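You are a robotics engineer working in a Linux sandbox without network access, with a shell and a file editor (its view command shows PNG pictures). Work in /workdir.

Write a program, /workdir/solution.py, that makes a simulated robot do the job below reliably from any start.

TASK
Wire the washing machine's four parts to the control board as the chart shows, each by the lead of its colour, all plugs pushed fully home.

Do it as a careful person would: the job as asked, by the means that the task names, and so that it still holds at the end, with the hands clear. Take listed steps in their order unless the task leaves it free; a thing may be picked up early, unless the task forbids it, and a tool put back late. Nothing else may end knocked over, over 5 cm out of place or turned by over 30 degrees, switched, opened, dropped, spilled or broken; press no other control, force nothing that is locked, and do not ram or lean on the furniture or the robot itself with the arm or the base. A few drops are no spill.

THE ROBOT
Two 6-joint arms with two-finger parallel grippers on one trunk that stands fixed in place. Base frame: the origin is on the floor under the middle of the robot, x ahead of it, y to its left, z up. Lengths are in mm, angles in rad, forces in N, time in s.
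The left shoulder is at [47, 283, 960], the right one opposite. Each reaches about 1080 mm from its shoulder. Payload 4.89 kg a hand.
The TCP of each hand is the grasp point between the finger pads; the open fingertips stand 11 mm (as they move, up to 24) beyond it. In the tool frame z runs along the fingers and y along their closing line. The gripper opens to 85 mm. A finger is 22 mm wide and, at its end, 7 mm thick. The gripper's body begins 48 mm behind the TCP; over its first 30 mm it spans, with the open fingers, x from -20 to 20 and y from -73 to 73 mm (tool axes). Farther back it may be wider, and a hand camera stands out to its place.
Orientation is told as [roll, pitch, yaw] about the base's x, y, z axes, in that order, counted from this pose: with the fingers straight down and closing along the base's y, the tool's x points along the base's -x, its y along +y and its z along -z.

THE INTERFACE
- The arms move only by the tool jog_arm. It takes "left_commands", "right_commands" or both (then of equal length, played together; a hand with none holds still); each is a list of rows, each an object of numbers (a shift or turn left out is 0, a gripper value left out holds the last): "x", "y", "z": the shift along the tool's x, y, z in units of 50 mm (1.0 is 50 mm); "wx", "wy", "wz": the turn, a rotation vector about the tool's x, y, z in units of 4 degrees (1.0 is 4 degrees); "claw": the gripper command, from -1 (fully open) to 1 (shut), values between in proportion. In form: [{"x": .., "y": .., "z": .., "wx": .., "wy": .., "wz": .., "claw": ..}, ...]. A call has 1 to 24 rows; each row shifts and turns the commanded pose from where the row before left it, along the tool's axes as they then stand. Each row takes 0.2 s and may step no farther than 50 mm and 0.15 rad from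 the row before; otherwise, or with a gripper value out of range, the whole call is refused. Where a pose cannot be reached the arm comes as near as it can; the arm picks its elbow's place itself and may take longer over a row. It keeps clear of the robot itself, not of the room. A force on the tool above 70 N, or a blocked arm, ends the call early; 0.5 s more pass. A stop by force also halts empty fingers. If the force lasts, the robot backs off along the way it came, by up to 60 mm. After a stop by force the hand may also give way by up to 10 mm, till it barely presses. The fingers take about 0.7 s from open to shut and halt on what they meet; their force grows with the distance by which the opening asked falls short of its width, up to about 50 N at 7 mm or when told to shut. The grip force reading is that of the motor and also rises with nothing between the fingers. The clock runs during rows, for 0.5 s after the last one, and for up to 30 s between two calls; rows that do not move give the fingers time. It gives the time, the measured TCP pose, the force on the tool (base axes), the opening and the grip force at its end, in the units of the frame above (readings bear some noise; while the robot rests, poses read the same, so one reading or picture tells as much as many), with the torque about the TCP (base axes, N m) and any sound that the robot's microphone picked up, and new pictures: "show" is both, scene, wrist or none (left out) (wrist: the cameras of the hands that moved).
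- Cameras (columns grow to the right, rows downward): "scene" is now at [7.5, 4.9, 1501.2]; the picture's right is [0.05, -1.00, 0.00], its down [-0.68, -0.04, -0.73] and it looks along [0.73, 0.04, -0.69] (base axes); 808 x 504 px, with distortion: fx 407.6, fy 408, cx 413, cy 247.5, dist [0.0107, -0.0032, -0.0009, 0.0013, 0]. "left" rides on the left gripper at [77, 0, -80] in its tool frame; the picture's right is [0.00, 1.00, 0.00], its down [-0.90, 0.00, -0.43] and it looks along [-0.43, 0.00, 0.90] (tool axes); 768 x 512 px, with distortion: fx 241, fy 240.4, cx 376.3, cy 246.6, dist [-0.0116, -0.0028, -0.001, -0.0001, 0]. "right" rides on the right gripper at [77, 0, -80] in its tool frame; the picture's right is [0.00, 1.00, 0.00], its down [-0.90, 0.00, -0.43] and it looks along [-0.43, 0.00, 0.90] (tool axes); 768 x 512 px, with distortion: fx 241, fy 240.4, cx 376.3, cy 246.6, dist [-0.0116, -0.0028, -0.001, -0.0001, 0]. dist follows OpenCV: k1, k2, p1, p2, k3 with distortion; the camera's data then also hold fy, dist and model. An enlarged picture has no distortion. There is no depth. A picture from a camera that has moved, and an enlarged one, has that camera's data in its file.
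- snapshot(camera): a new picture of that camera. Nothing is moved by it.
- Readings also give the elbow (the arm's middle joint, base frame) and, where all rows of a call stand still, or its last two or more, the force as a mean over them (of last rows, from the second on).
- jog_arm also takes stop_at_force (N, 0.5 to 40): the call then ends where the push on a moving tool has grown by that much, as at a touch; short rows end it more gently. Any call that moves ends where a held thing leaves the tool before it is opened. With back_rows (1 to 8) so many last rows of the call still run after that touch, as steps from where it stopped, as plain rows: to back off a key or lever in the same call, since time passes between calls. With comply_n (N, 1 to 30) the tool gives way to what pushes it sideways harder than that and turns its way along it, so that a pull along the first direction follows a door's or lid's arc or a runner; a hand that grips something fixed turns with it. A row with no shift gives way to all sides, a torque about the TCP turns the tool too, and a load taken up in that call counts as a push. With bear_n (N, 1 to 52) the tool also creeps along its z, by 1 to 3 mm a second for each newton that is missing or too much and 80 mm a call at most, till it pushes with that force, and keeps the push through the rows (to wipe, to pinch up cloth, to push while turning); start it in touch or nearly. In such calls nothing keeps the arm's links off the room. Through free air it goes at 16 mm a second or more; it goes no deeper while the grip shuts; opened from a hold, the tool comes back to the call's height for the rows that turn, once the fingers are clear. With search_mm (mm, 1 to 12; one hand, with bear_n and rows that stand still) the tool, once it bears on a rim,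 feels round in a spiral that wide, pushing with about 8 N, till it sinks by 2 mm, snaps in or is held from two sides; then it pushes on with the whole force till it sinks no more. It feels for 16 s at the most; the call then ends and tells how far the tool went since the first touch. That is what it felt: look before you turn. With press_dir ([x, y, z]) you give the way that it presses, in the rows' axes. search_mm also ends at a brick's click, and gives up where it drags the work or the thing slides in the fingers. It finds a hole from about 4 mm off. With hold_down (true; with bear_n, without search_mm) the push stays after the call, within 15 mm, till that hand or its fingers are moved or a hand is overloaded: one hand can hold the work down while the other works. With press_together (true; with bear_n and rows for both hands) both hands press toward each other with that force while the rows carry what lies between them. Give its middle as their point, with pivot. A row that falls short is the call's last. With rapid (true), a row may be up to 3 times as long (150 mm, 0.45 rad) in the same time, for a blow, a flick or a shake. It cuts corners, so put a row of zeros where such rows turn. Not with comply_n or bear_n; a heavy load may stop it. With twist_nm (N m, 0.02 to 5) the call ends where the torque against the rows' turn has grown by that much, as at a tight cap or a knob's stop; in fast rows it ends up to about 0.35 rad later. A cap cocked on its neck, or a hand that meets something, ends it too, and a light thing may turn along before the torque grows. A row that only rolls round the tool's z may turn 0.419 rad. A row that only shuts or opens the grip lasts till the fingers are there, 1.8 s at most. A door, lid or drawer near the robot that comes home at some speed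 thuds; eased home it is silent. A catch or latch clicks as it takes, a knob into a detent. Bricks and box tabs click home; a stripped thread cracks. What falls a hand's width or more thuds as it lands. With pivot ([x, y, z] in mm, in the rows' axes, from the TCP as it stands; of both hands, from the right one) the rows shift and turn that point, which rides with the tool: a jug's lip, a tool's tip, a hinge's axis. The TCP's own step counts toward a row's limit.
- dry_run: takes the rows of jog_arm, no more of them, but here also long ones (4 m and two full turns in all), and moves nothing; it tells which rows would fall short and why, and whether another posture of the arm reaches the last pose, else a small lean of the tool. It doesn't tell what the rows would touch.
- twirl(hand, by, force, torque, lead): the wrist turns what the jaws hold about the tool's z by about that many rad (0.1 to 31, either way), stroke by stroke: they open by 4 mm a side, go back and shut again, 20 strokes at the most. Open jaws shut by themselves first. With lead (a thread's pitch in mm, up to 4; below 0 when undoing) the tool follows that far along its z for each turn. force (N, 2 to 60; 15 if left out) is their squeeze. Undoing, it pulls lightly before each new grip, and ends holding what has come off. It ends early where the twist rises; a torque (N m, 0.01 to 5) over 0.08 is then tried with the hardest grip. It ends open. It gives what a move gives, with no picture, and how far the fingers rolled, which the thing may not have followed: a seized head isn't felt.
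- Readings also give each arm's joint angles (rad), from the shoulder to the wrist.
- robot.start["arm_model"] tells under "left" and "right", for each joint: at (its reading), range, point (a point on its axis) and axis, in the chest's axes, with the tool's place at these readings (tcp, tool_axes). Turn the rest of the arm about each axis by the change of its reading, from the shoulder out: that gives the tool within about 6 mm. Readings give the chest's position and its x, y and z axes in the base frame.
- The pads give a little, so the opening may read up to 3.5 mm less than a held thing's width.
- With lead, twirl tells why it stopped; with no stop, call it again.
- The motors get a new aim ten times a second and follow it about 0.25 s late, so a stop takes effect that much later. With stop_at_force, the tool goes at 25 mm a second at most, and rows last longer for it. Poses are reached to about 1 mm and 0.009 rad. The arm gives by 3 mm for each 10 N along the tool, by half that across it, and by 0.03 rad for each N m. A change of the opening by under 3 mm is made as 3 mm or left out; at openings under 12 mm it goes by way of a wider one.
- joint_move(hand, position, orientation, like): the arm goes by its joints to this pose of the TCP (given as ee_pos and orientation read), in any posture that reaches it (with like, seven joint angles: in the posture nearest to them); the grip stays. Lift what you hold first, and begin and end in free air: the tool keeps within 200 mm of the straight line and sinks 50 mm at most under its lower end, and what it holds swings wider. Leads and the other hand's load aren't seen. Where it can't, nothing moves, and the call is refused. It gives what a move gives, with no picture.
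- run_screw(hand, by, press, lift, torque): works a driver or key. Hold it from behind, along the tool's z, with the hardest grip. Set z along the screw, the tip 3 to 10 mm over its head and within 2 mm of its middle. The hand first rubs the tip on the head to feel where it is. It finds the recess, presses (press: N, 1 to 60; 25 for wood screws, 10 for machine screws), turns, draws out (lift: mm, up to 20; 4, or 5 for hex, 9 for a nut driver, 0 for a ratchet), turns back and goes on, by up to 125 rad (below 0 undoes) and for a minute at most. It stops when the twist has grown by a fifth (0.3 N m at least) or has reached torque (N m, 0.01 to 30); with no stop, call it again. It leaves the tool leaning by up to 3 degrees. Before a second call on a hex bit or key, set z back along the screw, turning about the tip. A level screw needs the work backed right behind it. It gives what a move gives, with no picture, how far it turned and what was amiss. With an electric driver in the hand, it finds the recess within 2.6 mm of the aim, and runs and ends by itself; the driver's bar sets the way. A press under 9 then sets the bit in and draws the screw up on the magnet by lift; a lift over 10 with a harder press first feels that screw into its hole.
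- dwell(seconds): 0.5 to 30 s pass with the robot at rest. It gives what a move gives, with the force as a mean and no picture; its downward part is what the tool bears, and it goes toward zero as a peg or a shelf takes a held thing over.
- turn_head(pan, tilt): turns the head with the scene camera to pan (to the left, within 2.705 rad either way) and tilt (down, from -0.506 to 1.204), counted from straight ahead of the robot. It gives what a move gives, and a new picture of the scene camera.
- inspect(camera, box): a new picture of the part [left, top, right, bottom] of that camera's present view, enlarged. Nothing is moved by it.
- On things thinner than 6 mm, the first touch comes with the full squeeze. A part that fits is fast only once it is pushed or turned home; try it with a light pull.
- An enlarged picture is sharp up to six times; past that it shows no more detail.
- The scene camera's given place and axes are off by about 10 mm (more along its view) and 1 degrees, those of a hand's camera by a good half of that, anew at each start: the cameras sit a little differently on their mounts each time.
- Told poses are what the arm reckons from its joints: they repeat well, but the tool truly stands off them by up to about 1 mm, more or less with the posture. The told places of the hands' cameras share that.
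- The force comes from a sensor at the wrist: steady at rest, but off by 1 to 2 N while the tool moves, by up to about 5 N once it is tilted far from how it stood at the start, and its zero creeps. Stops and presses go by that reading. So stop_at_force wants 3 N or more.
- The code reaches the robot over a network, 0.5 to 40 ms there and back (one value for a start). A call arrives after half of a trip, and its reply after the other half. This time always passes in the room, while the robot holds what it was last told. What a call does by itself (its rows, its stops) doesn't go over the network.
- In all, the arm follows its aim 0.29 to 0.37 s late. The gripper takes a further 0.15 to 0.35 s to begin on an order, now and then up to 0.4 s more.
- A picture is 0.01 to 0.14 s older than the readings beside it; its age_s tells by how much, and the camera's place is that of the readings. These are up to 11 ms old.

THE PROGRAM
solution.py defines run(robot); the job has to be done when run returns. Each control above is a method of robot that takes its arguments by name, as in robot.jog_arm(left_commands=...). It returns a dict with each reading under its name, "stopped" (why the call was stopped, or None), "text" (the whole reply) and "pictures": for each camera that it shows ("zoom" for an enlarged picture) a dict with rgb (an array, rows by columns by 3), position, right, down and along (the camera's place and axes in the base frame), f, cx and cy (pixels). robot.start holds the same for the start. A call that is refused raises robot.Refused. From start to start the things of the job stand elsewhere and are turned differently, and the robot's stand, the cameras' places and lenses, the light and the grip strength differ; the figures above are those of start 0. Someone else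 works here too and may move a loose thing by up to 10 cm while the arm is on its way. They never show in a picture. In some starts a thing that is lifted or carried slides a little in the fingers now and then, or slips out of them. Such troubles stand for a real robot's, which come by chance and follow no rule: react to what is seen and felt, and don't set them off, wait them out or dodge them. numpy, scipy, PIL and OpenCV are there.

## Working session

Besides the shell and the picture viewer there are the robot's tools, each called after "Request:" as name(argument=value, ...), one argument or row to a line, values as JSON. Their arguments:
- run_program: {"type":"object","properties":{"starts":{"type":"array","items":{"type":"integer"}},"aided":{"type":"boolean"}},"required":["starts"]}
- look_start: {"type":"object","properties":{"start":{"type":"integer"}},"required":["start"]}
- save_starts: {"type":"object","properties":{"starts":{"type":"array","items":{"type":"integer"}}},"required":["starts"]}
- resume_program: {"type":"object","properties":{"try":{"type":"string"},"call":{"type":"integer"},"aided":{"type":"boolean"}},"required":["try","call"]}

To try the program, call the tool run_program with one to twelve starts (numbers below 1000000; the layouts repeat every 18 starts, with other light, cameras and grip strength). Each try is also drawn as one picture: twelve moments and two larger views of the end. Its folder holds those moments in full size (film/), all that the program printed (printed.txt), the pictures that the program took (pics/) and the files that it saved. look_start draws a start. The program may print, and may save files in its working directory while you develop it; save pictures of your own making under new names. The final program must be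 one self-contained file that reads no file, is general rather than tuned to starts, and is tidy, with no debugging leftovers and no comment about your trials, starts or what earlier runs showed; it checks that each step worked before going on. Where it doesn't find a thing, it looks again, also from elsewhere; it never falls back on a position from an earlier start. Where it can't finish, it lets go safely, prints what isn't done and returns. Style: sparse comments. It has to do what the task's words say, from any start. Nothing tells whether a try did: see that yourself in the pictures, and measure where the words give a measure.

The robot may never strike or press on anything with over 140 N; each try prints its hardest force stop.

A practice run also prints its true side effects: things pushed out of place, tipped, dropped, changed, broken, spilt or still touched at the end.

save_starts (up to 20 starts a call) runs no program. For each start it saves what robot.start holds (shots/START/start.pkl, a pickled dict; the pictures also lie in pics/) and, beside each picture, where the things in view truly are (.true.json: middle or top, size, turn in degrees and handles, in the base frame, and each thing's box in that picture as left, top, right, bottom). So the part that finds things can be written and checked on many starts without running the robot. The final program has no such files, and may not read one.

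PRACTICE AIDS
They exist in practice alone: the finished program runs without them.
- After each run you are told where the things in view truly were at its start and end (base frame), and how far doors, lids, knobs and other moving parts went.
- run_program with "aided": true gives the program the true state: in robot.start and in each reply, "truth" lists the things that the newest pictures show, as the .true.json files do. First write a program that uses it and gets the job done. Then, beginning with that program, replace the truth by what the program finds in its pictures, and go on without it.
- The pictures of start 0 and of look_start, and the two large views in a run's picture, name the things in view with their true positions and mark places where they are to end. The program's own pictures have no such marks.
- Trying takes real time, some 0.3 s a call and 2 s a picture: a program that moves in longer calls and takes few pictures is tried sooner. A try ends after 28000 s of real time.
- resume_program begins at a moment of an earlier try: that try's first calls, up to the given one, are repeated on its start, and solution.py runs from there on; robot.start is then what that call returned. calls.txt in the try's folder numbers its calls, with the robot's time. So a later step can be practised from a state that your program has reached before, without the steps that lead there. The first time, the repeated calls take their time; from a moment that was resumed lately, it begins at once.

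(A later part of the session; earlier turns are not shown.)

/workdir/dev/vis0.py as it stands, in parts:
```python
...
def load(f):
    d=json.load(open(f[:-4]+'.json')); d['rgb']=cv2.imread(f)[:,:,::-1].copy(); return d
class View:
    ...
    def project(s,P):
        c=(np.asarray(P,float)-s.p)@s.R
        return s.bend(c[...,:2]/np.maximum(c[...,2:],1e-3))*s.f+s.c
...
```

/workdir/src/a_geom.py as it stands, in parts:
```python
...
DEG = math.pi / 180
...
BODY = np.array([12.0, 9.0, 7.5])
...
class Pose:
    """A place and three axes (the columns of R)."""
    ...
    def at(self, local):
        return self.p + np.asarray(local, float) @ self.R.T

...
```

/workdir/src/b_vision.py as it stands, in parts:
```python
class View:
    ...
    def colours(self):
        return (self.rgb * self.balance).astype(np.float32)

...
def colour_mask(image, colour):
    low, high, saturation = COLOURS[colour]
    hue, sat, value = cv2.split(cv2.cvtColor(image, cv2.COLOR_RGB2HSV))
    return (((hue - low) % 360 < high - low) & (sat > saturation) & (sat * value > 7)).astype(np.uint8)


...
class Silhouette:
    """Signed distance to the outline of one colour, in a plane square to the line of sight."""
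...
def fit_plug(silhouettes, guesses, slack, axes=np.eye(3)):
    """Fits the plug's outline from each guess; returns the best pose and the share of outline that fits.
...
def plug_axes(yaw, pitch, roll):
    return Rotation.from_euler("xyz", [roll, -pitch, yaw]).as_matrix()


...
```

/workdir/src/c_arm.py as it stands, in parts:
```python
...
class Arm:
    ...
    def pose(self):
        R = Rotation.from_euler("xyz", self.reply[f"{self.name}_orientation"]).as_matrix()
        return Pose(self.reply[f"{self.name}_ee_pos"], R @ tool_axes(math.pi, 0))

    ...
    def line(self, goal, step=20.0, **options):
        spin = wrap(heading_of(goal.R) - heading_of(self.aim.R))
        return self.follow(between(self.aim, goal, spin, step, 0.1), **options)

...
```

```bash
cd /workdir && cat src/e_job.py dev/debug.py build.sh dev/vis0.py dev/mont.py
```

```text
class Grasp:
    """A way to take a plug: the arm, the tool's pose, and the plug's pose in the tool's axes."""

    def __init__(self, arm, plug, lean, rise, flipped=False):
        nose = plug.R[:, 0]
        wide_side_up = abs(plug.R[2, 2]) > abs(plug.R[2, 1])
        self.arm, self.lean, self.rise, self.flipped = arm, lean, rise, flipped
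        self.width, height = 2 * (BODY[1:] if wide_side_up else BODY[:0:-1])
        way = -1 if flipped else 1
        pitch = math.asin(np.clip(nose[2], -1, 1))
        squared = Pose(plug.p, plug_axes(bearing(nose), pitch, 0 if wide_side_up else 90 * DEG))
        R = tool_axes(bearing(nose * way), way * (lean + pitch))
        up = np.cross(nose, np.cross(Z, nose))
        # The fingertip's rear corner dips beside the body; its front corner stays behind the body's face.
        corner = plug.p + nose * (BODY[0] - 2.5 - 2 * FINGER_HALF_WIDTH * math.cos(lean)) + unit(up) * (rise - height / 2)
        self.pose = Pose(corner + R @ [way * FINGER_HALF_WIDTH, 0, -FINGER_TIP], R)
        self.grip = self.pose.inverse() @ squared
        self.opening = self.width + 11

    def again(self, plug):
        return Grasp(self.arm, plug, self.lean, self.rise, self.flipped)


def holding_spheres(grip):
    width = 2 * (BODY @ abs(grip.R[1]))
    return np.vstack([hand_spheres(width), np.r_[grip.p, 7], np.r_[grip.at(X * 20), 4]])


def seat_pose(socket, way):
    """A plug that is home in the socket, one way round or the other."""
    wide = socket.R[:, 0] * way
    return Pose(socket.p + Z * BODY[0], np.column_stack([-Z, wide, np.cross(-Z, wide)]))


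def reach_cost(spare):
    return max(0.0, 1 - spare / 50) ** 2


class Wirer(Cell):
    """Finds the plugs, carries them to their sockets and pushes them home."""

    def __init__(self, robot):
        super().__init__(robot)
        self.random = np.random.default_rng(0)
        self.clutter = np.zeros((0, 2))

    def look_over_table(self):
        """Rough poses of the plugs in front of the panel, by colour; notes where leads lie."""
        for arm in self.arms:
            self.park(arm)
        places = self.panel.at(grid(np.arange(-300, -10, 1.0), span(700, 1.0)) + Z * (7 - SOCKET_OVER_TABLE))
        halves = [self.zoom("scene", [self.panel.at([u, side * v, -40]) for u in (-230, 0) for v in (-20, 620)], 20)
                  for side in (-1, 1)]
        left_half = self.panel.local(places)[..., 1:2] > 0
        image = np.where(left_half, halves[1].sample(places), halves[0].sample(places))
        plugs, self.clutter = {}, np.zeros((0, 2))
        for colour in COLOURS:
            mask = cv2.morphologyEx(colour_mask(image, colour), cv2.MORPH_CLOSE, disc(1)) & (abs(places[..., 1]) < 690)
            self.clutter = np.vstack([self.clutter, places[::2, ::2][mask[::2, ::2] > 0][:, :2]])
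            count, _, stats, middles = cv2.connectedComponentsWithStats(cv2.erode(mask, disc(5), borderValue=0))
            plugs[colour] = []
            for k in sorted(range(1, count), key=lambda k: -stats[k, cv2.CC_STAT_AREA])[:4]:
                column, row = np.rint(middles[k]).astype(int)
                middle = places[row, column]
                outline = Silhouette(halves[int(left_half[row, column, 0])], middle, colour, 40.0, 0.4)
                guesses = [Pose(middle, plug_axes(yaw * DEG, 0, roll * DEG)) for yaw in range(0, 360, 20) for roll in (0, 90)]
                if 20 < stats[k, cv2.CC_STAT_AREA] < 900:
                    plugs[colour].append(fit_plug([outline], guesses, [30, 30, 1, 0.01, 0.01, 1])[0])
        return plugs

    def look_closely(self, near, colour):
        """The plug's pose from several pictures by the nearer hand, or None."""
        arm = max(self.arms, key=lambda a: a.side * near[1])
        views, taken = [], [self.holes[k] + Z * BODY[0] for k in self.seated]
        for u, v, tilt in ((0, -45, 15), (0, 55, 15), (-50, 0, -5), (60, 0, 20)):
            place = np.r_[near[:2] + [u + 50, arm.side * v], self.table + 135]
            self.fly(arm, self.within_reach(arm, Pose(place, tool_axes(math.pi, tilt * DEG))))
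            views.append(self.zoom(arm.name, near, 55))
            if len(views) > 1:
                plug, share = locate_plug(views, near, colour, self.table, taken)
                if share > (0.72 if len(views) == 2 else 0.55):
                    return plug
                if plug is None and len(views) == 3:
                    break
        return None

    def crowding(self, plug):
        """How much of other leads lies where the fingers come down."""
        along, across, _ = ((np.c_[self.clutter, 0 * self.clutter[:, 0]] - plug.p) @ turned(Z * bearing(plug.R[:, 0]))).T
        return np.sum((along > -26) & (along < 10) & (abs(across) > 17) & (abs(across) < 30)) / 40

    def grasp_cost(self, grasp):
        spheres = hand_spheres(grasp.opening)
        spare = min(self.spare_reach(grasp.arm, grasp.pose.shifted(Z * up), spheres, 0.5) for up in (0, 45))
        return math.inf if spare < 8 else reach_cost(spare)

    def insertions(self, arm, grip, target, anchor):
        """Tool poses, with their costs, that put a plug held like this home in the target socket."""
        found = []
        for way in (1, -1):
            pose = seat_pose(self.socket(target), way) @ grip.inverse()
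            spare = min(self.spare_reach(arm, pose.shifted(Z * up), hand_spheres(26), 0.3) for up in (0, 60))
            if spare > 4:
                exit_way = -level(heading_of(pose.R))
                backward = 0 if anchor is None else max(0, -exit_way @ unit(self.holes[anchor] - self.holes[target]))
                found.append((reach_cost(spare) + 5 * backward, pose))
        return sorted(found, key=lambda option: option[0])

    def direct_grasps(self, plug, target, anchor, rise=2.0):
        """Grasps, with their costs, from which the plug can go straight into the target socket."""
        found = []
        for arm, lean in itertools.product(self.arms, (60, 65, 54, 48, 40, 32)):
            grasp = Grasp(arm, plug, lean * DEG, rise)
            cost = self.grasp_cost(grasp) + abs(lean - 60) / 30
            if cost < math.inf:
                for extra, pose in self.insertions(arm, grasp.grip, target, anchor):
                    swing = abs(wrap(heading_of(pose.R) - heading_of(grasp.pose.R))) / math.pi
                    found.append((cost + extra + swing * (1.0 if anchor is None else 0.3), grasp))
        return sorted((option for option in found if option[0] < 4), key=lambda option: option[0])

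    def tethered(self, anchor, grip):
        if anchor is None:
            return lambda pose: True
        return lambda pose: np.linalg.norm((pose @ grip).at(-20 * X) - self.holes[anchor] - Z * 50) < LEAD_SPAN

    def resting_places(self, plug, target, anchor):
        """Poses on the table from which the plug could go straight in, the best first."""
        origin = plug.p if anchor is None else self.holes[anchor]
        others = self.clutter[np.linalg.norm(self.clutter - plug.p[:2], axis=1) > 30]
        found = []
        for u, v, yaw in itertools.product((-105, -135, -165), span(420, 35.0), (-115, -90, -65, 65, 90, 115)):
            rest = self.panel @ Pose([u, v, BODY[2] - SOCKET_OVER_TABLE], plug_axes(yaw * DEG, 0, 0))
            away = (rest.p - origin)[:2]
            distance = np.linalg.norm(away) + 1
            if anchor is not None and not 110 < distance < LEAD_SPAN - 25:
                continue
            busy = np.sum(np.linalg.norm(others - rest.p[:2], axis=1) < 38) / 25
            cost = busy + (1 - rest.R[:2, 0] @ away / distance) + abs(abs(yaw) - 90) / 100
            found.append((cost + (distance / 400 if anchor is None else abs(distance - 220) / 150), rest))
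        found = [(cost + options[0][0] * 2, rest) for cost, rest in sorted(found, key=lambda option: option[0])[:150]
                 for options in [self.direct_grasps(rest, target, anchor)] if options]
        return sorted(found, key=lambda option: option[0])

    def set_down_pose(self, arm, grip, places):
        """The cheapest of the resting places that this grip can lay the plug in, and the tool's pose for it."""
        for cost, rest in places:
            for roll in (0, 180, 90, 270):
                pose = rest @ Pose(np.zeros(3), plug_axes(0, 0, roll * DEG)) @ grip.inverse()
                pose = pose.shifted(Z * (2.5 if roll % 180 else 1.0))
                if pose.R[2, 2] < -0.3 and abs(pose.R[2, 1]) < 0.2 and all(
                        self.spare_reach(arm, pose.shifted(Z * up), hand_spheres(30), 0) > 8 for up in (0, 45)):
                    return cost, pose
        return math.inf, None

    def shifting_grasps(self, plug, places, rise=2.0):
        """Grasps, with their costs, that can move the plug to one of the resting places."""
        found = []
        for arm, lean, flipped in itertools.product(self.arms, (15, 0, 35, 55), (False, True)):
            grasp = Grasp(arm, plug, lean * DEG, rise, flipped)
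            cost = self.grasp_cost(grasp)
            if cost < math.inf:
                cost += self.set_down_pose(arm, grasp.grip, places)[0]
                found.append((cost + abs(lean - 15) / 100, grasp))
        return sorted((option for option in found if option[0] < math.inf), key=lambda option: option[0])

    def pick(self, grasp, plug, colour):
        """Takes the plug and lifts it; returns its pose in the tool's axes."""
        arm = grasp.arm
        for other in self.arms:
            if other is not arm:
                self.park(other)
        arm.open_to(grasp.opening)
        self.fly(arm, grasp.pose.shifted(Z * 45))
        view = self.zoom(arm.name, plug.p, 35)
        guesses = [plug.shifted([dx, dy, 0]) for dx in (0, -6, 6) for dy in (0, -6, 6)]
        plug, share = fit_plug([Silhouette(view, plug.p, colour)], guesses, [20, 20, 0.3, 0.01, 0.01, 0.3])
        if share < 0.45:
            raise Trouble(f"the {colour} plug isn't where it was")
        grasp = grasp.again(plug)
        arm.line(grasp.pose.shifted(Z * 22))
        arm.line(grasp.pose, 3.0, stop_at_force=7)
        if arm.pose.p[2] - grasp.pose.p[2] > 4 or abs(arm.shut() - grasp.width) > 1.6:
            width = arm.opening
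            self.let_go(arm, grasp.opening, Z * 45)
            raise Trouble(f"no clean grip on the {colour} plug (opening {width:.0f} mm)")
        grip = arm.pose.inverse() @ grasp.pose @ grasp.grip
        grip.p[1] = 0
        self.carry(arm, between(arm.aim, grasp.pose.shifted(Z * 45), 0, 10.0, 0.1), grasp.width)
        return self.measure_grip(arm, self.zoom(arm.name, (arm.pose @ grip).p, 32), grip, colour)

    def let_go(self, arm, opening, away):
        arm.open_to(opening)
        arm.line(arm.aim.shifted(away), 10.0)

    def carry(self, arm, poses, width):
        went = arm.follow(poses + poses[-1:] * 2)
        if arm.opening < width - 2.5:
            raise Trouble("the plug has slipped out of the fingers")
        if not went:
            raise Trouble(f"the {arm.name} arm was stopped: {arm.reply['stopped']}")

    def measure_grip(self, arm, view, grip, colour):
        """The held plug's pose in the tool's axes; it may have slid since `grip` was measured."""
        held = arm.pose @ grip
        outline = [Silhouette(view, held.p, colour, 36.0, 0.12)]
        plug, share = fit_plug(outline, [held], [3, 2, 3, 0.02, 0.02, 0.02], arm.pose.R)
        guesses = [Pose(held.at([slide, 0, 0]), turned(arm.pose.R[:, 1] * swing * DEG) @ held.R)
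                   for slide in (-8, -4, 0, 4, 8) for swing in (-30, -15, 0, 15, 30)]
        slid, slid_share = fit_plug(outline, guesses, [10, 2, 10, 0.02, 0.3, 0.02], arm.pose.R)
        if slid_share > share + 0.06:
            plug, share = slid, slid_share
        if share < 0.4:
            raise Trouble(f"the {colour} plug can't be made out in the fingers")
        return arm.pose.inverse() @ plug

    def lay_down(self, arm, grip, pose, anchor):
        poses = self.route(arm, arm.aim, pose.shifted(Z * 25), holding_spheres(grip), self.table + 65, 18.0,
                           self.tethered(anchor, grip))
        if poses is None:
            raise Trouble("there is no way to a place on the table")
        self.carry(arm, poses, arm.opening)
        arm.line(pose, 3.0, stop_at_force=6)
        self.let_go(arm, arm.opening + 12, Z * 45)

    def hover(self, arm, grip, colour, target, anchor):
        """Brings the plug over the socket; returns the grip, the socket and the tool's pose for a seated plug."""
        for _, home in self.insertions(arm, grip, target, anchor):
            high = home.shifted(Z * (NOSE_LENGTH + 35))
            poses = self.route(arm, arm.aim, high.shifted(-self.panel.R[:, 0] * 60), holding_spheres(grip),
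                               self.table + 75, 18.0, self.tethered(anchor, grip))
            if poses:
                break
        else:
            raise Trouble(f"there is no way to the socket with this grip on the {colour} plug")
        poses += between(poses[-1], high, 0, 15.0, 0.1) + between(high, home.shifted(Z * (NOSE_LENGTH + 18)), 0, 10.0, 0.1)
        self.carry(arm, poses, arm.opening)
        socket = self.socket(target)
        view = self.zoom(arm.name, [(arm.pose @ grip).at(-8 * X), socket.p], 17)
        grip = self.measure_grip(arm, view, grip, colour)
        pixel = find_hole(view, socket, 4)
        if pixel is not None:
            ray = view.ray(pixel)
            socket = Pose(view.pose.p + ray * (ray @ (socket.p - view.pose.p)), socket.R)
        homes = [seat_pose(socket, way) @ grip.inverse() for way in (1, -1)]
        return grip, socket, max(homes, key=lambda pose: np.trace(pose.R.T @ arm.aim.R))

    def enter(self, arm, grip, socket, home):
        """Lowers the nose into the hole, feeling for it if need be."""
        def depth():
            return (socket.p - (arm.pose @ grip).at(NOSE_TIP * X))[2]

        arm.line(home.shifted(Z * (NOSE_LENGTH + 3)), 8.0)
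        arm.line(home.shifted(Z * (NOSE_LENGTH - 9)), 1.2, stop_at_force=12)
        if depth() < 2.6:
            arm.send([{}] * 3, bear_n=20, search_mm=5, press_dir=[float(v) for v in arm.aim.R.T @ -Z])
            arm.aim = arm.pose
        aside = np.linalg.norm((socket.p - (arm.pose @ grip).at(NOSE_TIP * X))[:2])
        if depth() < 2.6 or aside > 7:
            arm.line(arm.aim.shifted(Z * (max(depth(), 0) + 20)), 5.0)
            raise Trouble("the plug's nose hasn't found the hole")
        return depth()

    def push_home(self, arm, distance):
        """Pushes straight down, harder each time, till the plug snaps; tells whether it did."""
        home, along = arm.pose.shifted(-Z * distance), arm.pose.R[:, 2]
        for force in (20, 32, 44, 54):
            give = -force * 0.15 * (Z + along * along[2])
            went = arm.line(Pose(home.p + give, arm.aim.R), 2.0)
            snapped = "heard" in arm.reply["text"] and any(word in arm.reply["text"] for word in ("snap", "click"))
            if snapped or not went:
                break
        arm.line(Pose(arm.pose.p, arm.aim.R), 5.0)
        return snapped

    def gap_under(self, view, target, colour):
        """How far a plug stands proud of the socket, or None if there is none of that colour."""
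        seat = seat_pose(self.socket(target), 1)
        outline = Silhouette(view, seat.p, colour)
        plug, share = fit_plug([outline], [seat.shifted(Z * gap) for gap in (0, 4, 8)], [0.5, 0.5, 10, 0.01, 0.01, 0.02])
        return plug.p[2] - seat.p[2] if share > 0.4 else None

    def plug_in(self, arm, grip, colour, target, anchor):
        grip, socket, home = self.hover(arm, grip, colour, target, anchor)
        snapped = self.push_home(arm, NOSE_LENGTH - self.enter(arm, grip, socket, home))
        self.let_go(arm, arm.opening + 8, -40 * arm.aim.R[:, 2])
        gap = self.gap_under(self.zoom(arm.name, socket.p + Z * 14, 28), target, colour)
        if not snapped and (gap is None or gap > 1.2):
            raise Trouble(f"the {colour} plug hasn't gone home")
        self.seated[target] = colour

    def attempt(self, colour, target, anchor):
        """One go at a loose plug of the lead: into the target socket if it can, else to a better place."""
        spots = self.look_over_table()[colour]
        spots.sort(key=lambda p: self.crowding(p) + min([c for c, _ in self.direct_grasps(p, target, anchor)] + [6]))
        plug = next(filter(None, (self.look_closely(spot.p, colour) for spot in spots)), None)
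        if plug is None:
            raise Trouble(f"no loose {colour} plug is in sight")
        rise = 5.0 if self.crowding(plug) > 0.1 else 2.0
        direct = self.direct_grasps(plug, target, anchor, rise)
        if direct:
            grasp = direct[0][1]
            self.plug_in(grasp.arm, self.pick(grasp, plug, colour), colour, target, anchor)
            return
        places = self.resting_places(plug, target, anchor)
        shifting = self.shifting_grasps(plug, places, rise)
        if not shifting:
            raise Trouble(f"the {colour} plug can't be reached")
        grasp = shifting[0][1]
        self.pick(grasp, plug, colour)
        self.lay_down(grasp.arm, grasp.grip, self.set_down_pose(grasp.arm, grasp.grip, places)[1], anchor)

    def wire(self):
        for arm in self.arms:
            self.park(arm)
        self.find_panel()
        labels = self.survey()
        self.align_scene_camera()
        wiring = self.read_wiring(labels)
        print("chart:", wiring)
        for colour in ("blue", "yellow", "red", "green"):
            board, part = wiring[colour]
            for target, anchor in ((board, None), (part, board)):
                for _ in range(4):
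                    try:
                        self.attempt(colour, target, anchor)
                    except Trouble as trouble:
                        print(trouble)
                        for arm in self.arms:
                            arm.open_to(30)
                    if target in self.seated:
                        break
                else:
                    break
        self.look_over_table()
        print(self.seated)


def run(robot):
    Wirer(robot).wire()


# ---- debug hooks
np.set_printoptions(precision=1, suppress=True, linewidth=200)
import functools, time as _time
_W = [None]
def _f(v):
    if isinstance(v, Pose):
        return f"P({v.p} {Rotation.from_matrix(v.R).as_euler('xyz') / DEG})"
    if isinstance(v, Grasp):
        return f"G({v.arm.name} lean {v.lean / DEG:.0f} rise {v.rise} w {v.width} flip {v.flipped})"
    if isinstance(v, Arm): return v.name
    if isinstance(v, View): return 'view'
    if isinstance(v, (tuple, list)): return '(' + ', '.join(_f(x) for x in v[:6]) + ')'
    if isinstance(v, float): return f'{v:.2f}'
    return str(v)
class _Spy:
    def __init__(s, r): s.r, s.start, s.n, s.truth, s.clock = r, r.start, 0, None, 0
    def __getattr__(s, k):
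        f = getattr(s.r, k)
        def g(**kw):
            r = f(**kw); s.n += 1; s.clock = r.get('clock', s.clock)
            if r.get('truth'): s.truth = r['truth']
            ex = [l for l in r['text'].split('\n') if l.startswith(('heard', 'stopped', 'the '))]
            if ex and k == 'jog_arm': print(f'   [{s.n}]', ' / '.join(e[:110] for e in ex))
            return r
        return g
def _log(*a): print(f'[{_W[0].robot.n} {_W[0].robot.clock:.0f}s]', *a)
def _trace(cls, name, args=True, after=None):
    f = getattr(cls, name)
    def g(self, *a, **k):
        try: r = f(self, *a, **k)
        except Trouble as t:
            _log(name, _f(a), 'TROUBLE', t); raise
        _log(name, _f(a) if args else '', '->', _f(r) if after is None else after(self, a, r))
        return r
    setattr(cls, name, g)
_fit = fit_plug; _shares = []
def fit_plug(*a, **k):
    r = _fit(*a, **k); _shares.append(r); return r
def _truth(self, p):
    t = [t for t in self.robot.truth or [] if 'plug' in t['name']]
    if not t or p is None: return ''
    t = min(t, key=lambda t: np.linalg.norm(t['centre'] - p.p))
    return f"err {p.at(3 * X) - t['centre']} true {t['yaw']} {t['tilt']} {t['foot_top_z']}"
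def _g(g): return f"{g.p} {math.atan2(g.R[0, 0], g.R[2, 0]) / DEG:.1f}"
_trace(Wirer, 'look_closely', after=lambda s, a, r: f"{_f(r)} {_f([x[1] for x in _shares[-2:]])} {_truth(s, r)}")
_trace(Wirer, 'pick', False, after=lambda s, a, r: f"{_f(a[0])} open {a[0].arm.opening}")
_trace(Wirer, 'measure_grip', False, after=lambda s, a, r: f"{_g(a[2])} => {_g(r)} | slid {_g(a[0].pose.inverse() @ _shares[-1][0])} {_f([x[1] for x in _shares[-2:]])} {_truth(s, a[0].pose @ r)}")
_trace(Wirer, 'hover', False, after=lambda s, a, r: f"socket {a[3]} off {r[1].p - s.holes[a[3]]} heading {heading_of(r[2].R) / DEG:.0f} spare {a[0].linkage.solve(r[2])[1]:.0f}")
_trace(Wirer, 'enter', False, after=lambda s, a, r: f"depth {r:.1f} tip {(a[0].pose @ a[1]).at(NOSE_TIP * X) - a[2].p} F {a[0].force}")
_trace(Wirer, 'push_home', False, after=lambda s, a, r: f"{r} F {a[0].force}")
_trace(Wirer, 'gap_under', False, after=lambda s, a, r: f"{_f(r)} {_shares[-1][1]:.2f}")
_trace(Wirer, 'lay_down', False, after=lambda s, a, r: _f(a[2] @ a[1]))
_trace(Cell, 'survey', False, after=lambda s, a, r: f"{_f(s.panel)} {[(k, v[:3], v[3:] / DEG) for k, v in s.mounts.items()]} {s.panel.local(s.holes).T}")
_trace(Cell, 'align_scene_camera', False, after=lambda s, a, r: f"{s.mounts['scene'][:3]} {s.mounts['scene'][3:] / DEG}")
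_att = Wirer.attempt
def _attempt(self, *a, **k):
    _log('ATTEMPT', *a)
    return _att(self, *a, **k)
Wirer.attempt = _attempt
_init = Wirer.__init__
def _init2(self, robot):
    _init(self, _Spy(robot)); _W[0] = self
Wirer.__init__ = _init2
#!/bin/bash
cd /workdir; cat src/*.py > solution.py; [ "$1" = final ] || cat dev/debug.py >> solution.py; python3 -m py_compile solution.py; rm -rf __pycache__
import json,glob,cv2,numpy as np,math
from scipy.spatial.transform import Rotation as Rot
def load(f):
    d=json.load(open(f[:-4]+'.json')); d['rgb']=cv2.imread(f)[:,:,::-1].copy(); return d
class View:
    def __init__(s,pic,fix=None):
        s.rgb=pic['rgb']; s.p0=np.array(pic['position'],float)
        M=np.array([pic['right'],pic['down'],pic['along']],float).T
        u,_,vt=np.linalg.svd(M); s.R0=u@vt
        s.f=np.array([pic['f'],pic.get('fy',pic['f'])]); s.c=np.array([pic['cx'],pic['cy']])
        s.k=np.array(pic.get('dist',[0]*5),float)
        s.set(np.zeros(6) if fix is None else fix)
    def set(s,fix):
        s.p=s.p0+s.R0@fix[:3]; s.R=s.R0@Rot.from_rotvec(fix[3:]).as_matrix(); return s
    def bend(s,n):
        x,y=n[...,0],n[...,1]; r=x*x+y*y; k1,k2,p1,p2,k3=s.k
        g=1+r*(k1+r*(k2+r*k3))
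        return np.stack([x*g+2*p1*x*y+p2*(r+2*x*x),y*g+p1*(r+2*y*y)+2*p2*x*y],-1)
    def project(s,P):
        c=(np.asarray(P,float)-s.p)@s.R
        return s.bend(c[...,:2]/np.maximum(c[...,2:],1e-3))*s.f+s.c
    def ray(s,uv):
        d=(np.asarray(uv,float)-s.c)/s.f; n=d.copy()
        for _ in range(8): n=n+d-s.bend(n)
        return np.concatenate([n,np.ones(n.shape[:-1]+(1,))],-1)@s.R.T
    def on_plane(s,uv,z):
        r=s.ray(uv); return s.p+r*((z-s.p[2])/r[...,2:])
    def sample(s,P,img=None):
        uv=s.project(P).astype(np.float32)
        return cv2.remap(s.rgb if img is None else img,uv[...,0],uv[...,1],cv2.INTER_LINEAR)
import sys,cv2,numpy as np
out,cols,w=sys.argv[1],int(sys.argv[2]),int(sys.argv[3])
ims=[]
for f in sys.argv[4:]:
    im=cv2.imread(f); h=int(w*2/3)
    s=min(w/im.shape[1],h/im.shape[0])
    im=cv2.resize(im,None,fx=s,fy=s,interpolation=cv2.INTER_AREA)
    c=np.zeros((h,w,3),np.uint8); c[:im.shape[0],:im.shape[1]]=im[:h,:w]
    cv2.putText(c,f.split('/')[-1][:-4],(3,14),0,0.5,(255,0,255),1)
    ims.append(c)
while len(ims)%cols: ims.append(np.zeros_like(ims[0]))
cv2.imwrite(out,np.vstack([np.hstack(ims[i:i+cols]) for i in range(0,len(ims),cols)]))
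```

```bash
cd /workdir && cat runs/008_start0/printed.txt | cut -c1-330 && ls runs/008_start0/pics | grep png | tr '\n' ' '; nproc; free -g
```

```text
[33 77s] survey  -> P([839.1  39.5 787. ] [0.  0.  0.1]) [('scene', array([0., 0., 0.]), array([0., 0., 0.])), ('right', array([-0.8,  0.4,  6.8]), array([-0.5,  0.8,  0.2])), ('left', array([-0.6,  5.1,  2.1]), array([ 0.1,  0.6, -0.3]))] [[   0.     0.    -0.1   -0.    -0.    -0.    -0.     0.1]
 [ 275.   169.8   71.8   23.9  -24.   -71.8 -169.5 -269.1]
 [  -0.3   -0.2   -0.     0.     0.1    0.1    0.1    0.2]]
[34 77s] align_scene_camera  -> [ 4.6  1.6 14.5] [-0.6  0.3 -1.3]
chart: {'red': (3, 0), 'yellow': (2, 6), 'green': (5, 7), 'blue': (4, 1)}
[35 77s] ATTEMPT blue 4 None
[41 87s] look_closely ([757.4 521.6 746.8], blue) -> P([757.8 521.3 747.6] [ -0.  -62.7  91.7]) (0.75, 0.83) err [-0.2 -1.3  3.3] true 1.0 90 [740.0, 755.0]
the blue plug can't be reached
[43 93s] ATTEMPT blue 4 None
[50 102s] look_closely ([757.3 521.6 746.9], blue) -> P([758.1 521.3 747.5] [ -0.2 -62.3  91.8]) (0.80, 0.88) err [ 0.  -1.3  3.2] true 1.0 90 [740.0, 755.0]
the blue plug can't be reached
[52 106s] ATTEMPT blue 4 None
[59 116s] look_closely ([757.3 521.6 746.9], blue) -> P([757.8 521.2 746.8] [  0.8 -61.8  91. ]) (0.79, 0.84) err [-0.3 -1.4  2.4] true 1.0 90 [740.0, 755.0]
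the blue plug can't be reached
[61 120s] ATTEMPT blue 4 None
[68 130s] look_closely ([757.3 521.5 746.9], blue) -> P([757.8 521.3 747.5] [-179.7  -61.7   91.3]) (0.76, 0.82) err [-0.3 -1.3  3.1] true 1.0 90 [740.0, 755.0]
the blue plug can't be reached
[70 134s] ATTEMPT yellow 2 None
[79 147s] look_closely ([640.3  53.1 746.9], yellow) -> P([638.8  54.3 747.6] [-0.1  0.  96.9]) (0.69, 0.73) err [-1.6  0.3  0.6] true 6.0 90 [740.0, 755.0]
[87 160s] measure_grip  -> [-5.4  0.  22.4] 30.0 => [-7.5  0.3 31.6] -8.0 | slid [-7.5  0.3 31.6] -8.0 (0.49, 0.65) err [-0.7  5.6 -7.8] true 7.0 90 [785.0, 800.0]
[87 160s] pick  -> G(left lean 60 rise 2.0 w 18.0 flip False) open 18.0
[91 174s] measure_grip  -> [-7.5  0.3 31.6] -8.0 => [-0.3  1.2 17.8] -8.0 | slid [-0.3  1.2 17.8] -8.0 (0.60, 0.82) err [-1.3 -3.3  4.9] true 179.0 38 [815.0, 860.0]
[91 174s] hover  -> socket 2 off [0. 0. 0.] heading -89 spare 97
   [93] stopped in row 9 (left hand): the force on the tool changed by as much as was asked; the commanded pose now li
   [94] the left tool went since the first touch: [0.1, 10.7, -5.2] / stopped in row 3 (left hand): it sank and bears again, or is held from two sides; the commanded pose is now th
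[95 196s] enter (left, P([-0.3  1.2 17.8] [  2.7 -82.  177.7]), P([839.  111.3 787. ] [0.  0.  0.1]), P([840.  113.5 816.6] [-179.7   -8.   -89.5])) TROUBLE the plug's nose hasn't found the hole
the plug's nose hasn't found the hole
[97 198s] ATTEMPT yellow 2 None
[104 210s] look_closely ([768.4 -77.5 747. ], yellow) -> P([765.3 -78.1 749. ] [   0.8   10.9 -126.2]) (0.61, 0.74) err [ 0.5  0.5 -0.5] true 144.0 81 [738.0, 760.0]
[114 230s] measure_grip  -> [-6.5  0.  25.2] 36.0 => [-0.4  0.6 19.9] -11.1 | slid [-0.4  0.6 19.9] -11.1 (0.48, 0.89) err [-1.4 -0.5  5.8] true 144.0 82 [783.0, 804.0]
[114 230s] pick  -> G(left lean 54 rise 5.0 w 18.0 flip False) open 18.0
[116 235s] measure_grip  -> [-0.4  0.6 19.9] -11.1 => [-0.7  1.  19. ] -11.1 | slid [-0.3  1.  16.8] -5.3 (0.80, 0.85) err [-1.3 -2.8  5.5] true 180.0 50 [802.0, 842.0]
[116 235s] hover  -> socket 2 off [0. 0. 0.] heading -90 spare 102
   [118] stopped in row 10 (left hand): the force on the tool changed by as much as was asked; the commanded pose now l
   [119] the left tool went since the first touch: [-1.0, -5.8, -5.3] / stopped in row 3 (left hand): it sank and bears again, or is held from two sides; the commanded pose is now th
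[120 251s] enter (left, P([-0.7  1.  19. ] [  1.4 -78.8 178.9]), P([839.  111.3 787. ] [0.  0.  0.1]), P([839.8 114.3 817.8] [-179.8  -11.1  -89.6])) TROUBLE the plug's nose hasn't found the hole
the plug's nose hasn't found the hole
[122 253s] ATTEMPT yellow 2 None
[129 266s] look_closely ([734.3  16.5 746.9], yellow) -> P([731.6  16.8 749.2] [ 90.1   0.  -17.6]) (0.82, 0.86) err [-0.6 -0.1  0.2] true -157.0 90 [740.0, 758.0]
[139 286s] measure_grip  -> [-9.1  0.  25.2] 30.2 => [-4.7  0.6 21.7] -11.8 | slid [-4.7  0.6 21.7] -11.8 (0.68, 0.86) err [-2.4  0.4  3.3] true -107.0 90 [785.0, 803.0]
[139 286s] pick  -> G(right lean 60 rise 5.0 w 15.0 flip False) open 15.1
[141 292s] measure_grip  -> [-4.7  0.6 21.7] -11.8 => [-8.   0.1 32.4] -32.4 | slid [-8.   0.1 32.4] -32.4 (0.69, 0.83) err [-0.9  0.1 -7.4] true -180.0 42 [804.0, 850.0]
[141 292s] hover  -> socket 2 off [0. 0. 0.] heading -1 spare 83
[143 296s] enter  -> depth 5.5 tip [ 0.3  1.9 -5.5] F [0.2 0.  1.8]
[148 302s] push_home  -> False F [0.3 0.1 1.5]
[151 305s] gap_under  -> None 0.00
the yellow plug hasn't gone home
[153 307s] ATTEMPT yellow 2 None
[163 324s] look_closely ([781.7 107.2 747. ], yellow) -> P([775.6 106.4 752. ] [ 94.6 -16.1 -10.5]) (0.50, 0.67) err [-0.6 -0.1 -0.1] true -6.0 107 [738.0, 769.0]
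[172 345s] pick (G(right lean 40 rise 5.0 w 15.0 flip False), P([775.6 106.4 752. ] [ 94.6 -16.1 -10.5]), yellow) TROUBLE no clean grip on the yellow plug (opening 26 mm)
no clean grip on the yellow plug (opening 26 mm)
[174 347s] ATTEMPT red 3 None
[182 361s] look_closely ([ 772.  -410.8  747. ], red) -> P([ 771.2 -412.   745.3] [  7.4 -66.7 -89.5]) (0.73, 0.81) err [0.2 0.9 1.1] true -174.0 90 [740.0, 755.0]
the red plug can't be reached
[184 365s] ATTEMPT red 3 None
[191 375s] look_closely ([ 772.6 -411.   746.9], red) -> P([ 771.4 -411.8  745.2] [  7.6 -65.8 -89.8]) (0.73, 0.80) err [0.4 0.9 0.9] true -174.0 90 [740.0, 755.0]
the red plug can't be reached
[193 379s] ATTEMPT red 3 None
[200 389s] look_closely ([ 772.  -410.9  746.9], red) -> P([ 770.9 -411.9  745.5] [ -0.3 -67.5 -83.7]) (0.78, 0.83) err [0.1 1.  1.3] true -174.0 90 [740.0, 755.0]
the red plug can't be reached
[202 393s] ATTEMPT red 3 None
[209 403s] look_closely ([ 772.  -410.8  747. ], red) -> P([ 770.9 -410.5  746.4] [  0.3  11.  -84.1]) (0.75, 0.82) err [ 0.2  0.5 -1.2] true -174.0 90 [740.0, 755.0]
[217 416s] measure_grip  -> [-5.7  0.  24.7] 30.3 => [-0.9  0.5 22.1] -9.5 | slid [-0.9  0.5 22.1] -9.5 (0.57, 0.90) err [-0.4  0.1  1.6] true -174.0 90 [785.0, 800.0]
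[217 416s] pick  -> G(right lean 60 rise 2.0 w 18.0 flip False) open 18.0
[221 430s] measure_grip  -> [-0.9  0.5 22.1] -9.5 => [-0.3 -0.1 20.9] -9.3 | slid [-0.2 -0.1 20.6] -9.3 (0.89, 0.90) err [-0.1  1.1  2.7] true 1.0 52 [810.0, 850.0]
[221 430s] hover  -> socket 3 off [0. 0. 0.] heading 90 spare 26
[223 434s] enter  -> depth 4.0 tip [ 0.5  2.3 -4. ] F [-0.5 -0.1  1. ]
[228 440s] push_home  -> False F [-0.1 -0.2 -0.6]
[231 443s] gap_under  -> None 0.17
the red plug hasn't gone home
[233 446s] ATTEMPT green 5 None
[242 461s] look_closely ([684.8  20.1 747. ], green) -> P([682.7  19.8 747.5] [  -0.    0. -100.]) (0.74, 0.75) err [-0.9 -0.1  0.5] true 170.0 90 [740.0, 755.0]
[250 474s] measure_grip  -> [-5.4  0.  22.6] 30.3 => [-1.6  0.9 22.3] -11.1 | slid [-1.6  0.9 22.3] -11.1 (0.73, 0.92) err [-1.9 -1.9  0.7] true 170.0 90 [784.0, 799.0]
[250 474s] pick  -> G(left lean 60 rise 2.0 w 18.0 flip False) open 18.0
[252 479s] measure_grip  -> [-1.6  0.9 22.3] -11.1 => [-1.2  0.9 18.5] 1.1 | slid [-1.2  0.9 18.5] 1.1 (0.79, 0.91) err [-1.1 -1.5  3.3] true 180.0 42 [805.0, 849.0]
[252 479s] hover  -> socket 5 off [0. 0. 0.] heading -90 spare 16
   [254] stopped in row 9 (left hand): the force on the tool changed by as much as was asked; the commanded pose now li
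   [255] the left tool went since the first touch: [-4.9, 10.1, -0.6]
[256 499s] enter (left, P([-1.2  0.9 18.5] [173.5 -88.9   6.2]), P([839.2 -32.3 787.2] [0.  0.  0.1]), P([840.1 -33.9 817.7] [-179.9    1.1  -90.2])) TROUBLE the plug's nose hasn't found the hole
the plug's nose hasn't found the hole
[258 501s] ATTEMPT green 5 None
[265 513s] look_closely ([762.  277.1 747. ], green) -> P([761.6 277.5 747. ] [-178.9  -62.4   87.4]) (0.76, 0.86) err [-0.4 -1.2  1.6] true -2.0 89 [740.0, 755.0]
the green plug can't be reached
[267 518s] ATTEMPT green 5 None
[274 528s] look_closely ([762. 277. 747.], green) -> P([761.8 277.6 746.8] [179.3 -63.   88.9]) (0.76, 0.86) err [-0.2 -1.1  1.5] true -2.0 89 [740.0, 755.0]
the green plug can't be reached
[276 532s] ATTEMPT green 5 None
[283 543s] look_closely ([761.9 277.  747. ], green) -> P([761.5 277.6 747.3] [  0.7 -61.7  87.5]) (0.77, 0.87) err [-0.4 -1.   2. ] true -2.0 89 [740.0, 755.0]
the green plug can't be reached
{}
000_left.png 000_right.png 000_scene.png 004_zoom.png 006_left.png 009_left.png 011_left.png 014_left.png 016_left.png 019_left.png 020_zoom.png 021_zoom.png 025_right.png 028_right.png 030_right.png 033_right.png 035_right.png 038_right.png 039_zoom.png 040_zoom.png 043_zoom.png 044_zoom.png 045_zoom.png 046_zoom.png 049_zoom.png 051_zoom.png 056_zoom.png 057_zoom.png 060_zoom.png 063_zoom.png 068_zoom.png 069_zoom.png 071_zoom.png 074_zoom.png 079_zoom.png 080_zoom.png 082_zoom.png 084_zoom.png 089_zoom.png 090_zoom.png 093_zoom.png 095_zoom.png 097_zoom.png 101_zoom.png 106_zoom.png 111_zoom.png 121_zoom.png 122_zoom.png 125_zoom.png 127_zoom.png 133_zoom.png 138_zoom.png 141_zoom.png 150_zoom.png 151_zoom.png 154_zoom.png 156_zoom.png 162_zoom.png 167_zoom.png 169_zoom.png 180_zoom.png 186_zoom.png 187_zoom.png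 189_zoom.png 191_zoom.png 193_zoom.png 199_zoom.png 209_zoom.png 210_zoom.png 212_zoom.png 214_zoom.png 218_zoom.png 219_zoom.png 222_zoom.png 224_zoom.png 228_zoom.png 229_zoom.png 231_zoom.png 233_zoom.png 238_zoom.png 239_zoom.png 241_zoom.png 243_zoom.png 246_zoom.png 252_zoom.png 256_zoom.png 267_zoom.png 271_zoom.png 272_zoom.png 274_zoom.png 276_zoom.png 278_zoom.png 282_zoom.png 287_zoom.png 289_zoom.png 298_zoom.png 299_zoom.png 301_zoom.png 303_zoom.png 307_zoom.png 308_zoom.png 311_zoom.png 313_zoom.png 317_zoom.png 318_zoom.png 320_zoom.png 322_zoom.png 326_zoom.png 327_zoom.png 2
               total        used        free      shared  buff/cache   available
Mem:               3           0           3           0           0           3
Swap:              0           0           0
```

```bash
cd /workdir && cat dev/t1.py; ls runs/008_start0 runs/008_start0/film; cat runs/008_start0/pics/$(ls runs/008_start0/pics | grep zoom.json | sed -n 12p)
```

```text
import sys,pickle,glob,json,time
for f in ('a_geom','b_vision','c_arm'): exec(open(f'src/{f}.py').read())
np.set_printoptions(precision=2,suppress=True,linewidth=160)
sys.path.insert(0,'dev')
from kin import Kin
from vis0 import load
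st=pickle.load(open('shots/3/start.pkl','rb'))
for h,sg in (('left',1),('right',-1)):
    L=Linkage(st,h); K=Kin(st,h); print(L.upper,L.fore,L.offset,L.knuckle,L.hand_length)
    for p,psi,t in (([700,200*sg,800],90*sg,60),([800,0,830],120*sg,-30),([700,300*sg,800],-60*sg,40)):
        P=Pose(p,tool_axes(psi*DEG,t*DEG)); q,sp,hs=L.solve(P); pp,RR,pts,_=K.fk(q); print(q,sp,pp-P.p,abs(RR-P.R).max().round(3),hs[1]-pts[4],hs[2]-pts[3])
for i in range(18):
    st=pickle.load(open(f'shots/{i}/start.pkl','rb')); t=time.time()
    f=find_socket_row(View(st['pictures']['scene']),Pose([850,0,BENCH_HEIGHT+47],np.eye(3)),250,600,15*DEG,1.5)
    print(i,f and (f.p,round(bearing(f.R[:,0])/DEG,1)),round(time.time()-t,1))
FIX=np.r_[-0.76,5.09,1.95,np.radians([.12,.61,-.25])]
vs=[View(load(f'runs/003_start0/pics/{f}_zoom.png'),FIX) for f in ('008','010','018')]
for sel in ((0,1),(0,2),(1,2),(0,1,2)):
    t=time.time(); P,s=locate_plug([vs[i] for i in sel],np.array([640,57,747.]),'yellow',740,[]); print(P and (P.p,Rotation.from_matrix(P.R).as_euler('xyz')/DEG),s,time.time()-t)
r=read_chart(View(load('runs/002_start0/pics/004_zoom.png'))); print({k:[a.shape for a in v] for k,v in r.items()})
runs/008_start0:
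calls.txt
film
film.png
pics
printed.txt
solution.py

runs/008_start0/film:
00_0s.png
01_34s.png
02_62s.png
03_91s.png
04_116s.png
05_142s.png
06_195s.png
07_235s.png
08_296s.png
09_373s.png
10_438s.png
11_551s.png
{"position": [7.5, 5.0, 1501.2], "right": [0.0524, -0.9986, 0.0], "down": [-0.6847, -0.0359, -0.7279], "along": [0.7269, 0.0381, -0.6857], "f": 1099.5, "cx": 67.9, "cy": 173.5, "age_s": 0.087}
```

```bash
cd /workdir && P=runs/008_start0/pics && python3 dev/mont.py v/a.png 3 520 $P/049_zoom.png $P/051_zoom.png $P/093_zoom.png $P/101_zoom.png $P/106_zoom.png $P/111_zoom.png $P/246_zoom.png $P/252_zoom.png $P/256_zoom.png; sed -n 100,115p runs/008_start0/calls.txt | cut -c1-200
```

```text
100 203.3 s inspect
101 208.3 s jog_arm
102 208.3 s inspect
103 210.5 s jog_arm
104 210.5 s inspect
105 215.4 s jog_arm
106 216.3 s jog_arm
107 221.8 s jog_arm
108 222.7 s jog_arm
109 222.7 s inspect
110 223.8 s jog_arm
111 226.1 s jog_arm
112 227.6 s jog_arm
113 229.7 s jog_arm
114 229.7 s inspect
115 235.1 s jog_arm
```

View /workdir/v/a.png

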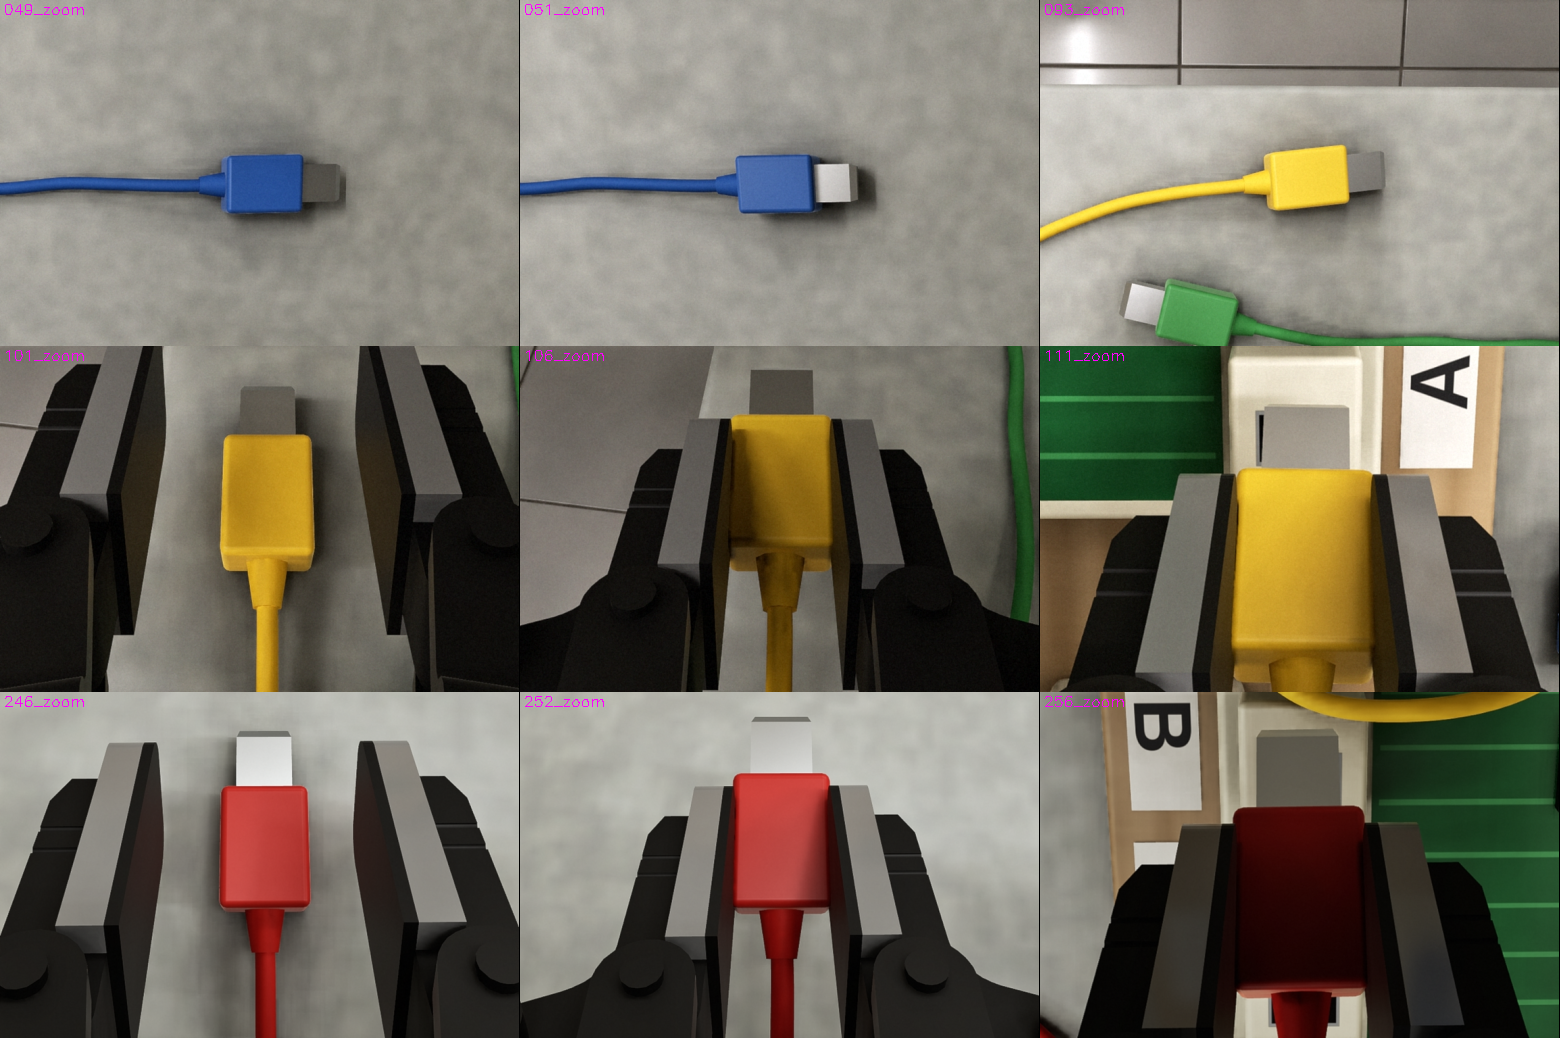

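```bash
cd /workdir && cat > dev/off.py <<'EOF'
import sys,pickle,glob,json,time
for f in ('a_geom','b_vision','c_arm'): exec(open(f'/workdir/src/{f}.py').read())
np.set_printoptions(precision=2,suppress=True,linewidth=160)
sys.path.insert(0,'/workdir/dev')
from vis0 import load
M0={'left':np.r_[-0.6,5.1,2.1,np.radians([.1,.6,-.3])],'right':np.r_[-0.8,.4,6.8,np.radians([-.5,.8,.2])],'scene':np.r_[4.6,1.6,14.5,np.radians([-.6,.3,-1.3])]}
def eul(P): return f"{P.p} {Rotation.from_matrix(P.R).as_euler('xyz')/DEG}"
def box_lines(lo,hi):
    c=np.array(list(itertools.product(*zip(lo,hi))),float)
    return [(c[i],c[j]) for i in range(8) for j in range(i) if bin(i^j).count('1')==1]
def draw(view,P,img=None,col=(255,0,255),scale=1):
    if img is None: img=cv2.resize(view.rgb[:,:,::-1].copy(),None,fx=scale,fy=scale,interpolation=cv2.INTER_CUBIC)
    L=box_lines(-BODY,BODY)+box_lines([12,-6,-4],[25,6,4])+[(np.array([-12,0,0.]),np.array([-20,0,0.]))]
    for a,b in L:
        a,b=[tuple(np.rint(((view.project(P.at(q))+.5)*scale-.5)*16).astype(int).tolist()) for q in (a,b)]
        cv2.line(img,a,b,col,1,cv2.LINE_AA,4)
    return img
EOF
cat > dev/t2.py <<'EOF'
exec(open('/workdir/dev/off.py').read())
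R='runs/008_start0/pics/'
ims=[]
for f,c,cam,P in (('049','blue','left',Pose([758.0,519.6,747.5],plug_axes(91*DEG,0,0))),('051','blue','left',Pose([758.0,519.6,747.5],plug_axes(91*DEG,0,0))),('093','yellow','left',Pose([640.1,54.2,747.5],plug_axes(96*DEG,0,0))),('101','yellow','left',Pose([640.1,54.2,747.5],plug_axes(96*DEG,0,0))),('246','red','right',Pose([771,-411,747.5],plug_axes(-84*DEG,0,0)))):
    v=View(load(R+f+'_zoom.png'),M0[cam]); print(f,v.pose.p,v.focal,v.size)
    s=Silhouette(v,P.p,c)
    Q,sh=fit_plug([s],[P],[20,20,.3,.003,.003,.3]); print(eul(Q),sh)
    im=draw(v,Q,scale=3)
    m=colour_mask(cv2.GaussianBlur(v.colours(),(0,0),.7),c); m=cv2.resize(m,None,fx=3,fy=3,interpolation=cv2.INTER_NEAREST)
    cs,_=cv2.findContours(m,cv2.RETR_LIST,cv2.CHAIN_APPROX_NONE); cv2.drawContours(im,cs,-1,(255,255,0),1)
    c0=(v.project(Q.p)*3).astype(int); im=np.pad(im,((400,400),(400,400),(0,0)))[c0[1]:c0[1]+800,c0[0]+100:c0[0]+700]
    ims.append(im)
cv2.imwrite('v/a.png',np.vstack([np.hstack([i[200:600] for i in ims[:3]]),np.hstack(ims[3:]+[0*ims[0]])]))
EOF
python3 dev/t2.py
```

```text
049 [758.3  477.5  970.98] [1002.4 1002.4] [768 512]
[757.71 521.25 747.45] [-0.   -0.01 91.61] 0.8987770115708775
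051 [758.   577.3  970.98] [1001.6 1001.6] [768 512]
[758.24 518.41 747.48] [ 0.01  0.   91.4 ] 0.7960491571400033
093 [640.7    6.71 971.95] [1011.2 1011.2] [768 512]
[638.65  54.3  747.51] [-0.   -0.   96.85] 0.8937414415377936
101 [643.73   4.23 911.08] [1172.8 1172.8] [768 512]
[639.13  53.64 747.55] [ 0.   -0.   97.15] 0.8953505107345642
246 [ 769.46 -389.21  916.3 ] [1163.1 1163.1] [768 512]
[ 769.98 -411.98  747.46] [ -0.    -0.01 -84.08] 0.8681527356440434
```

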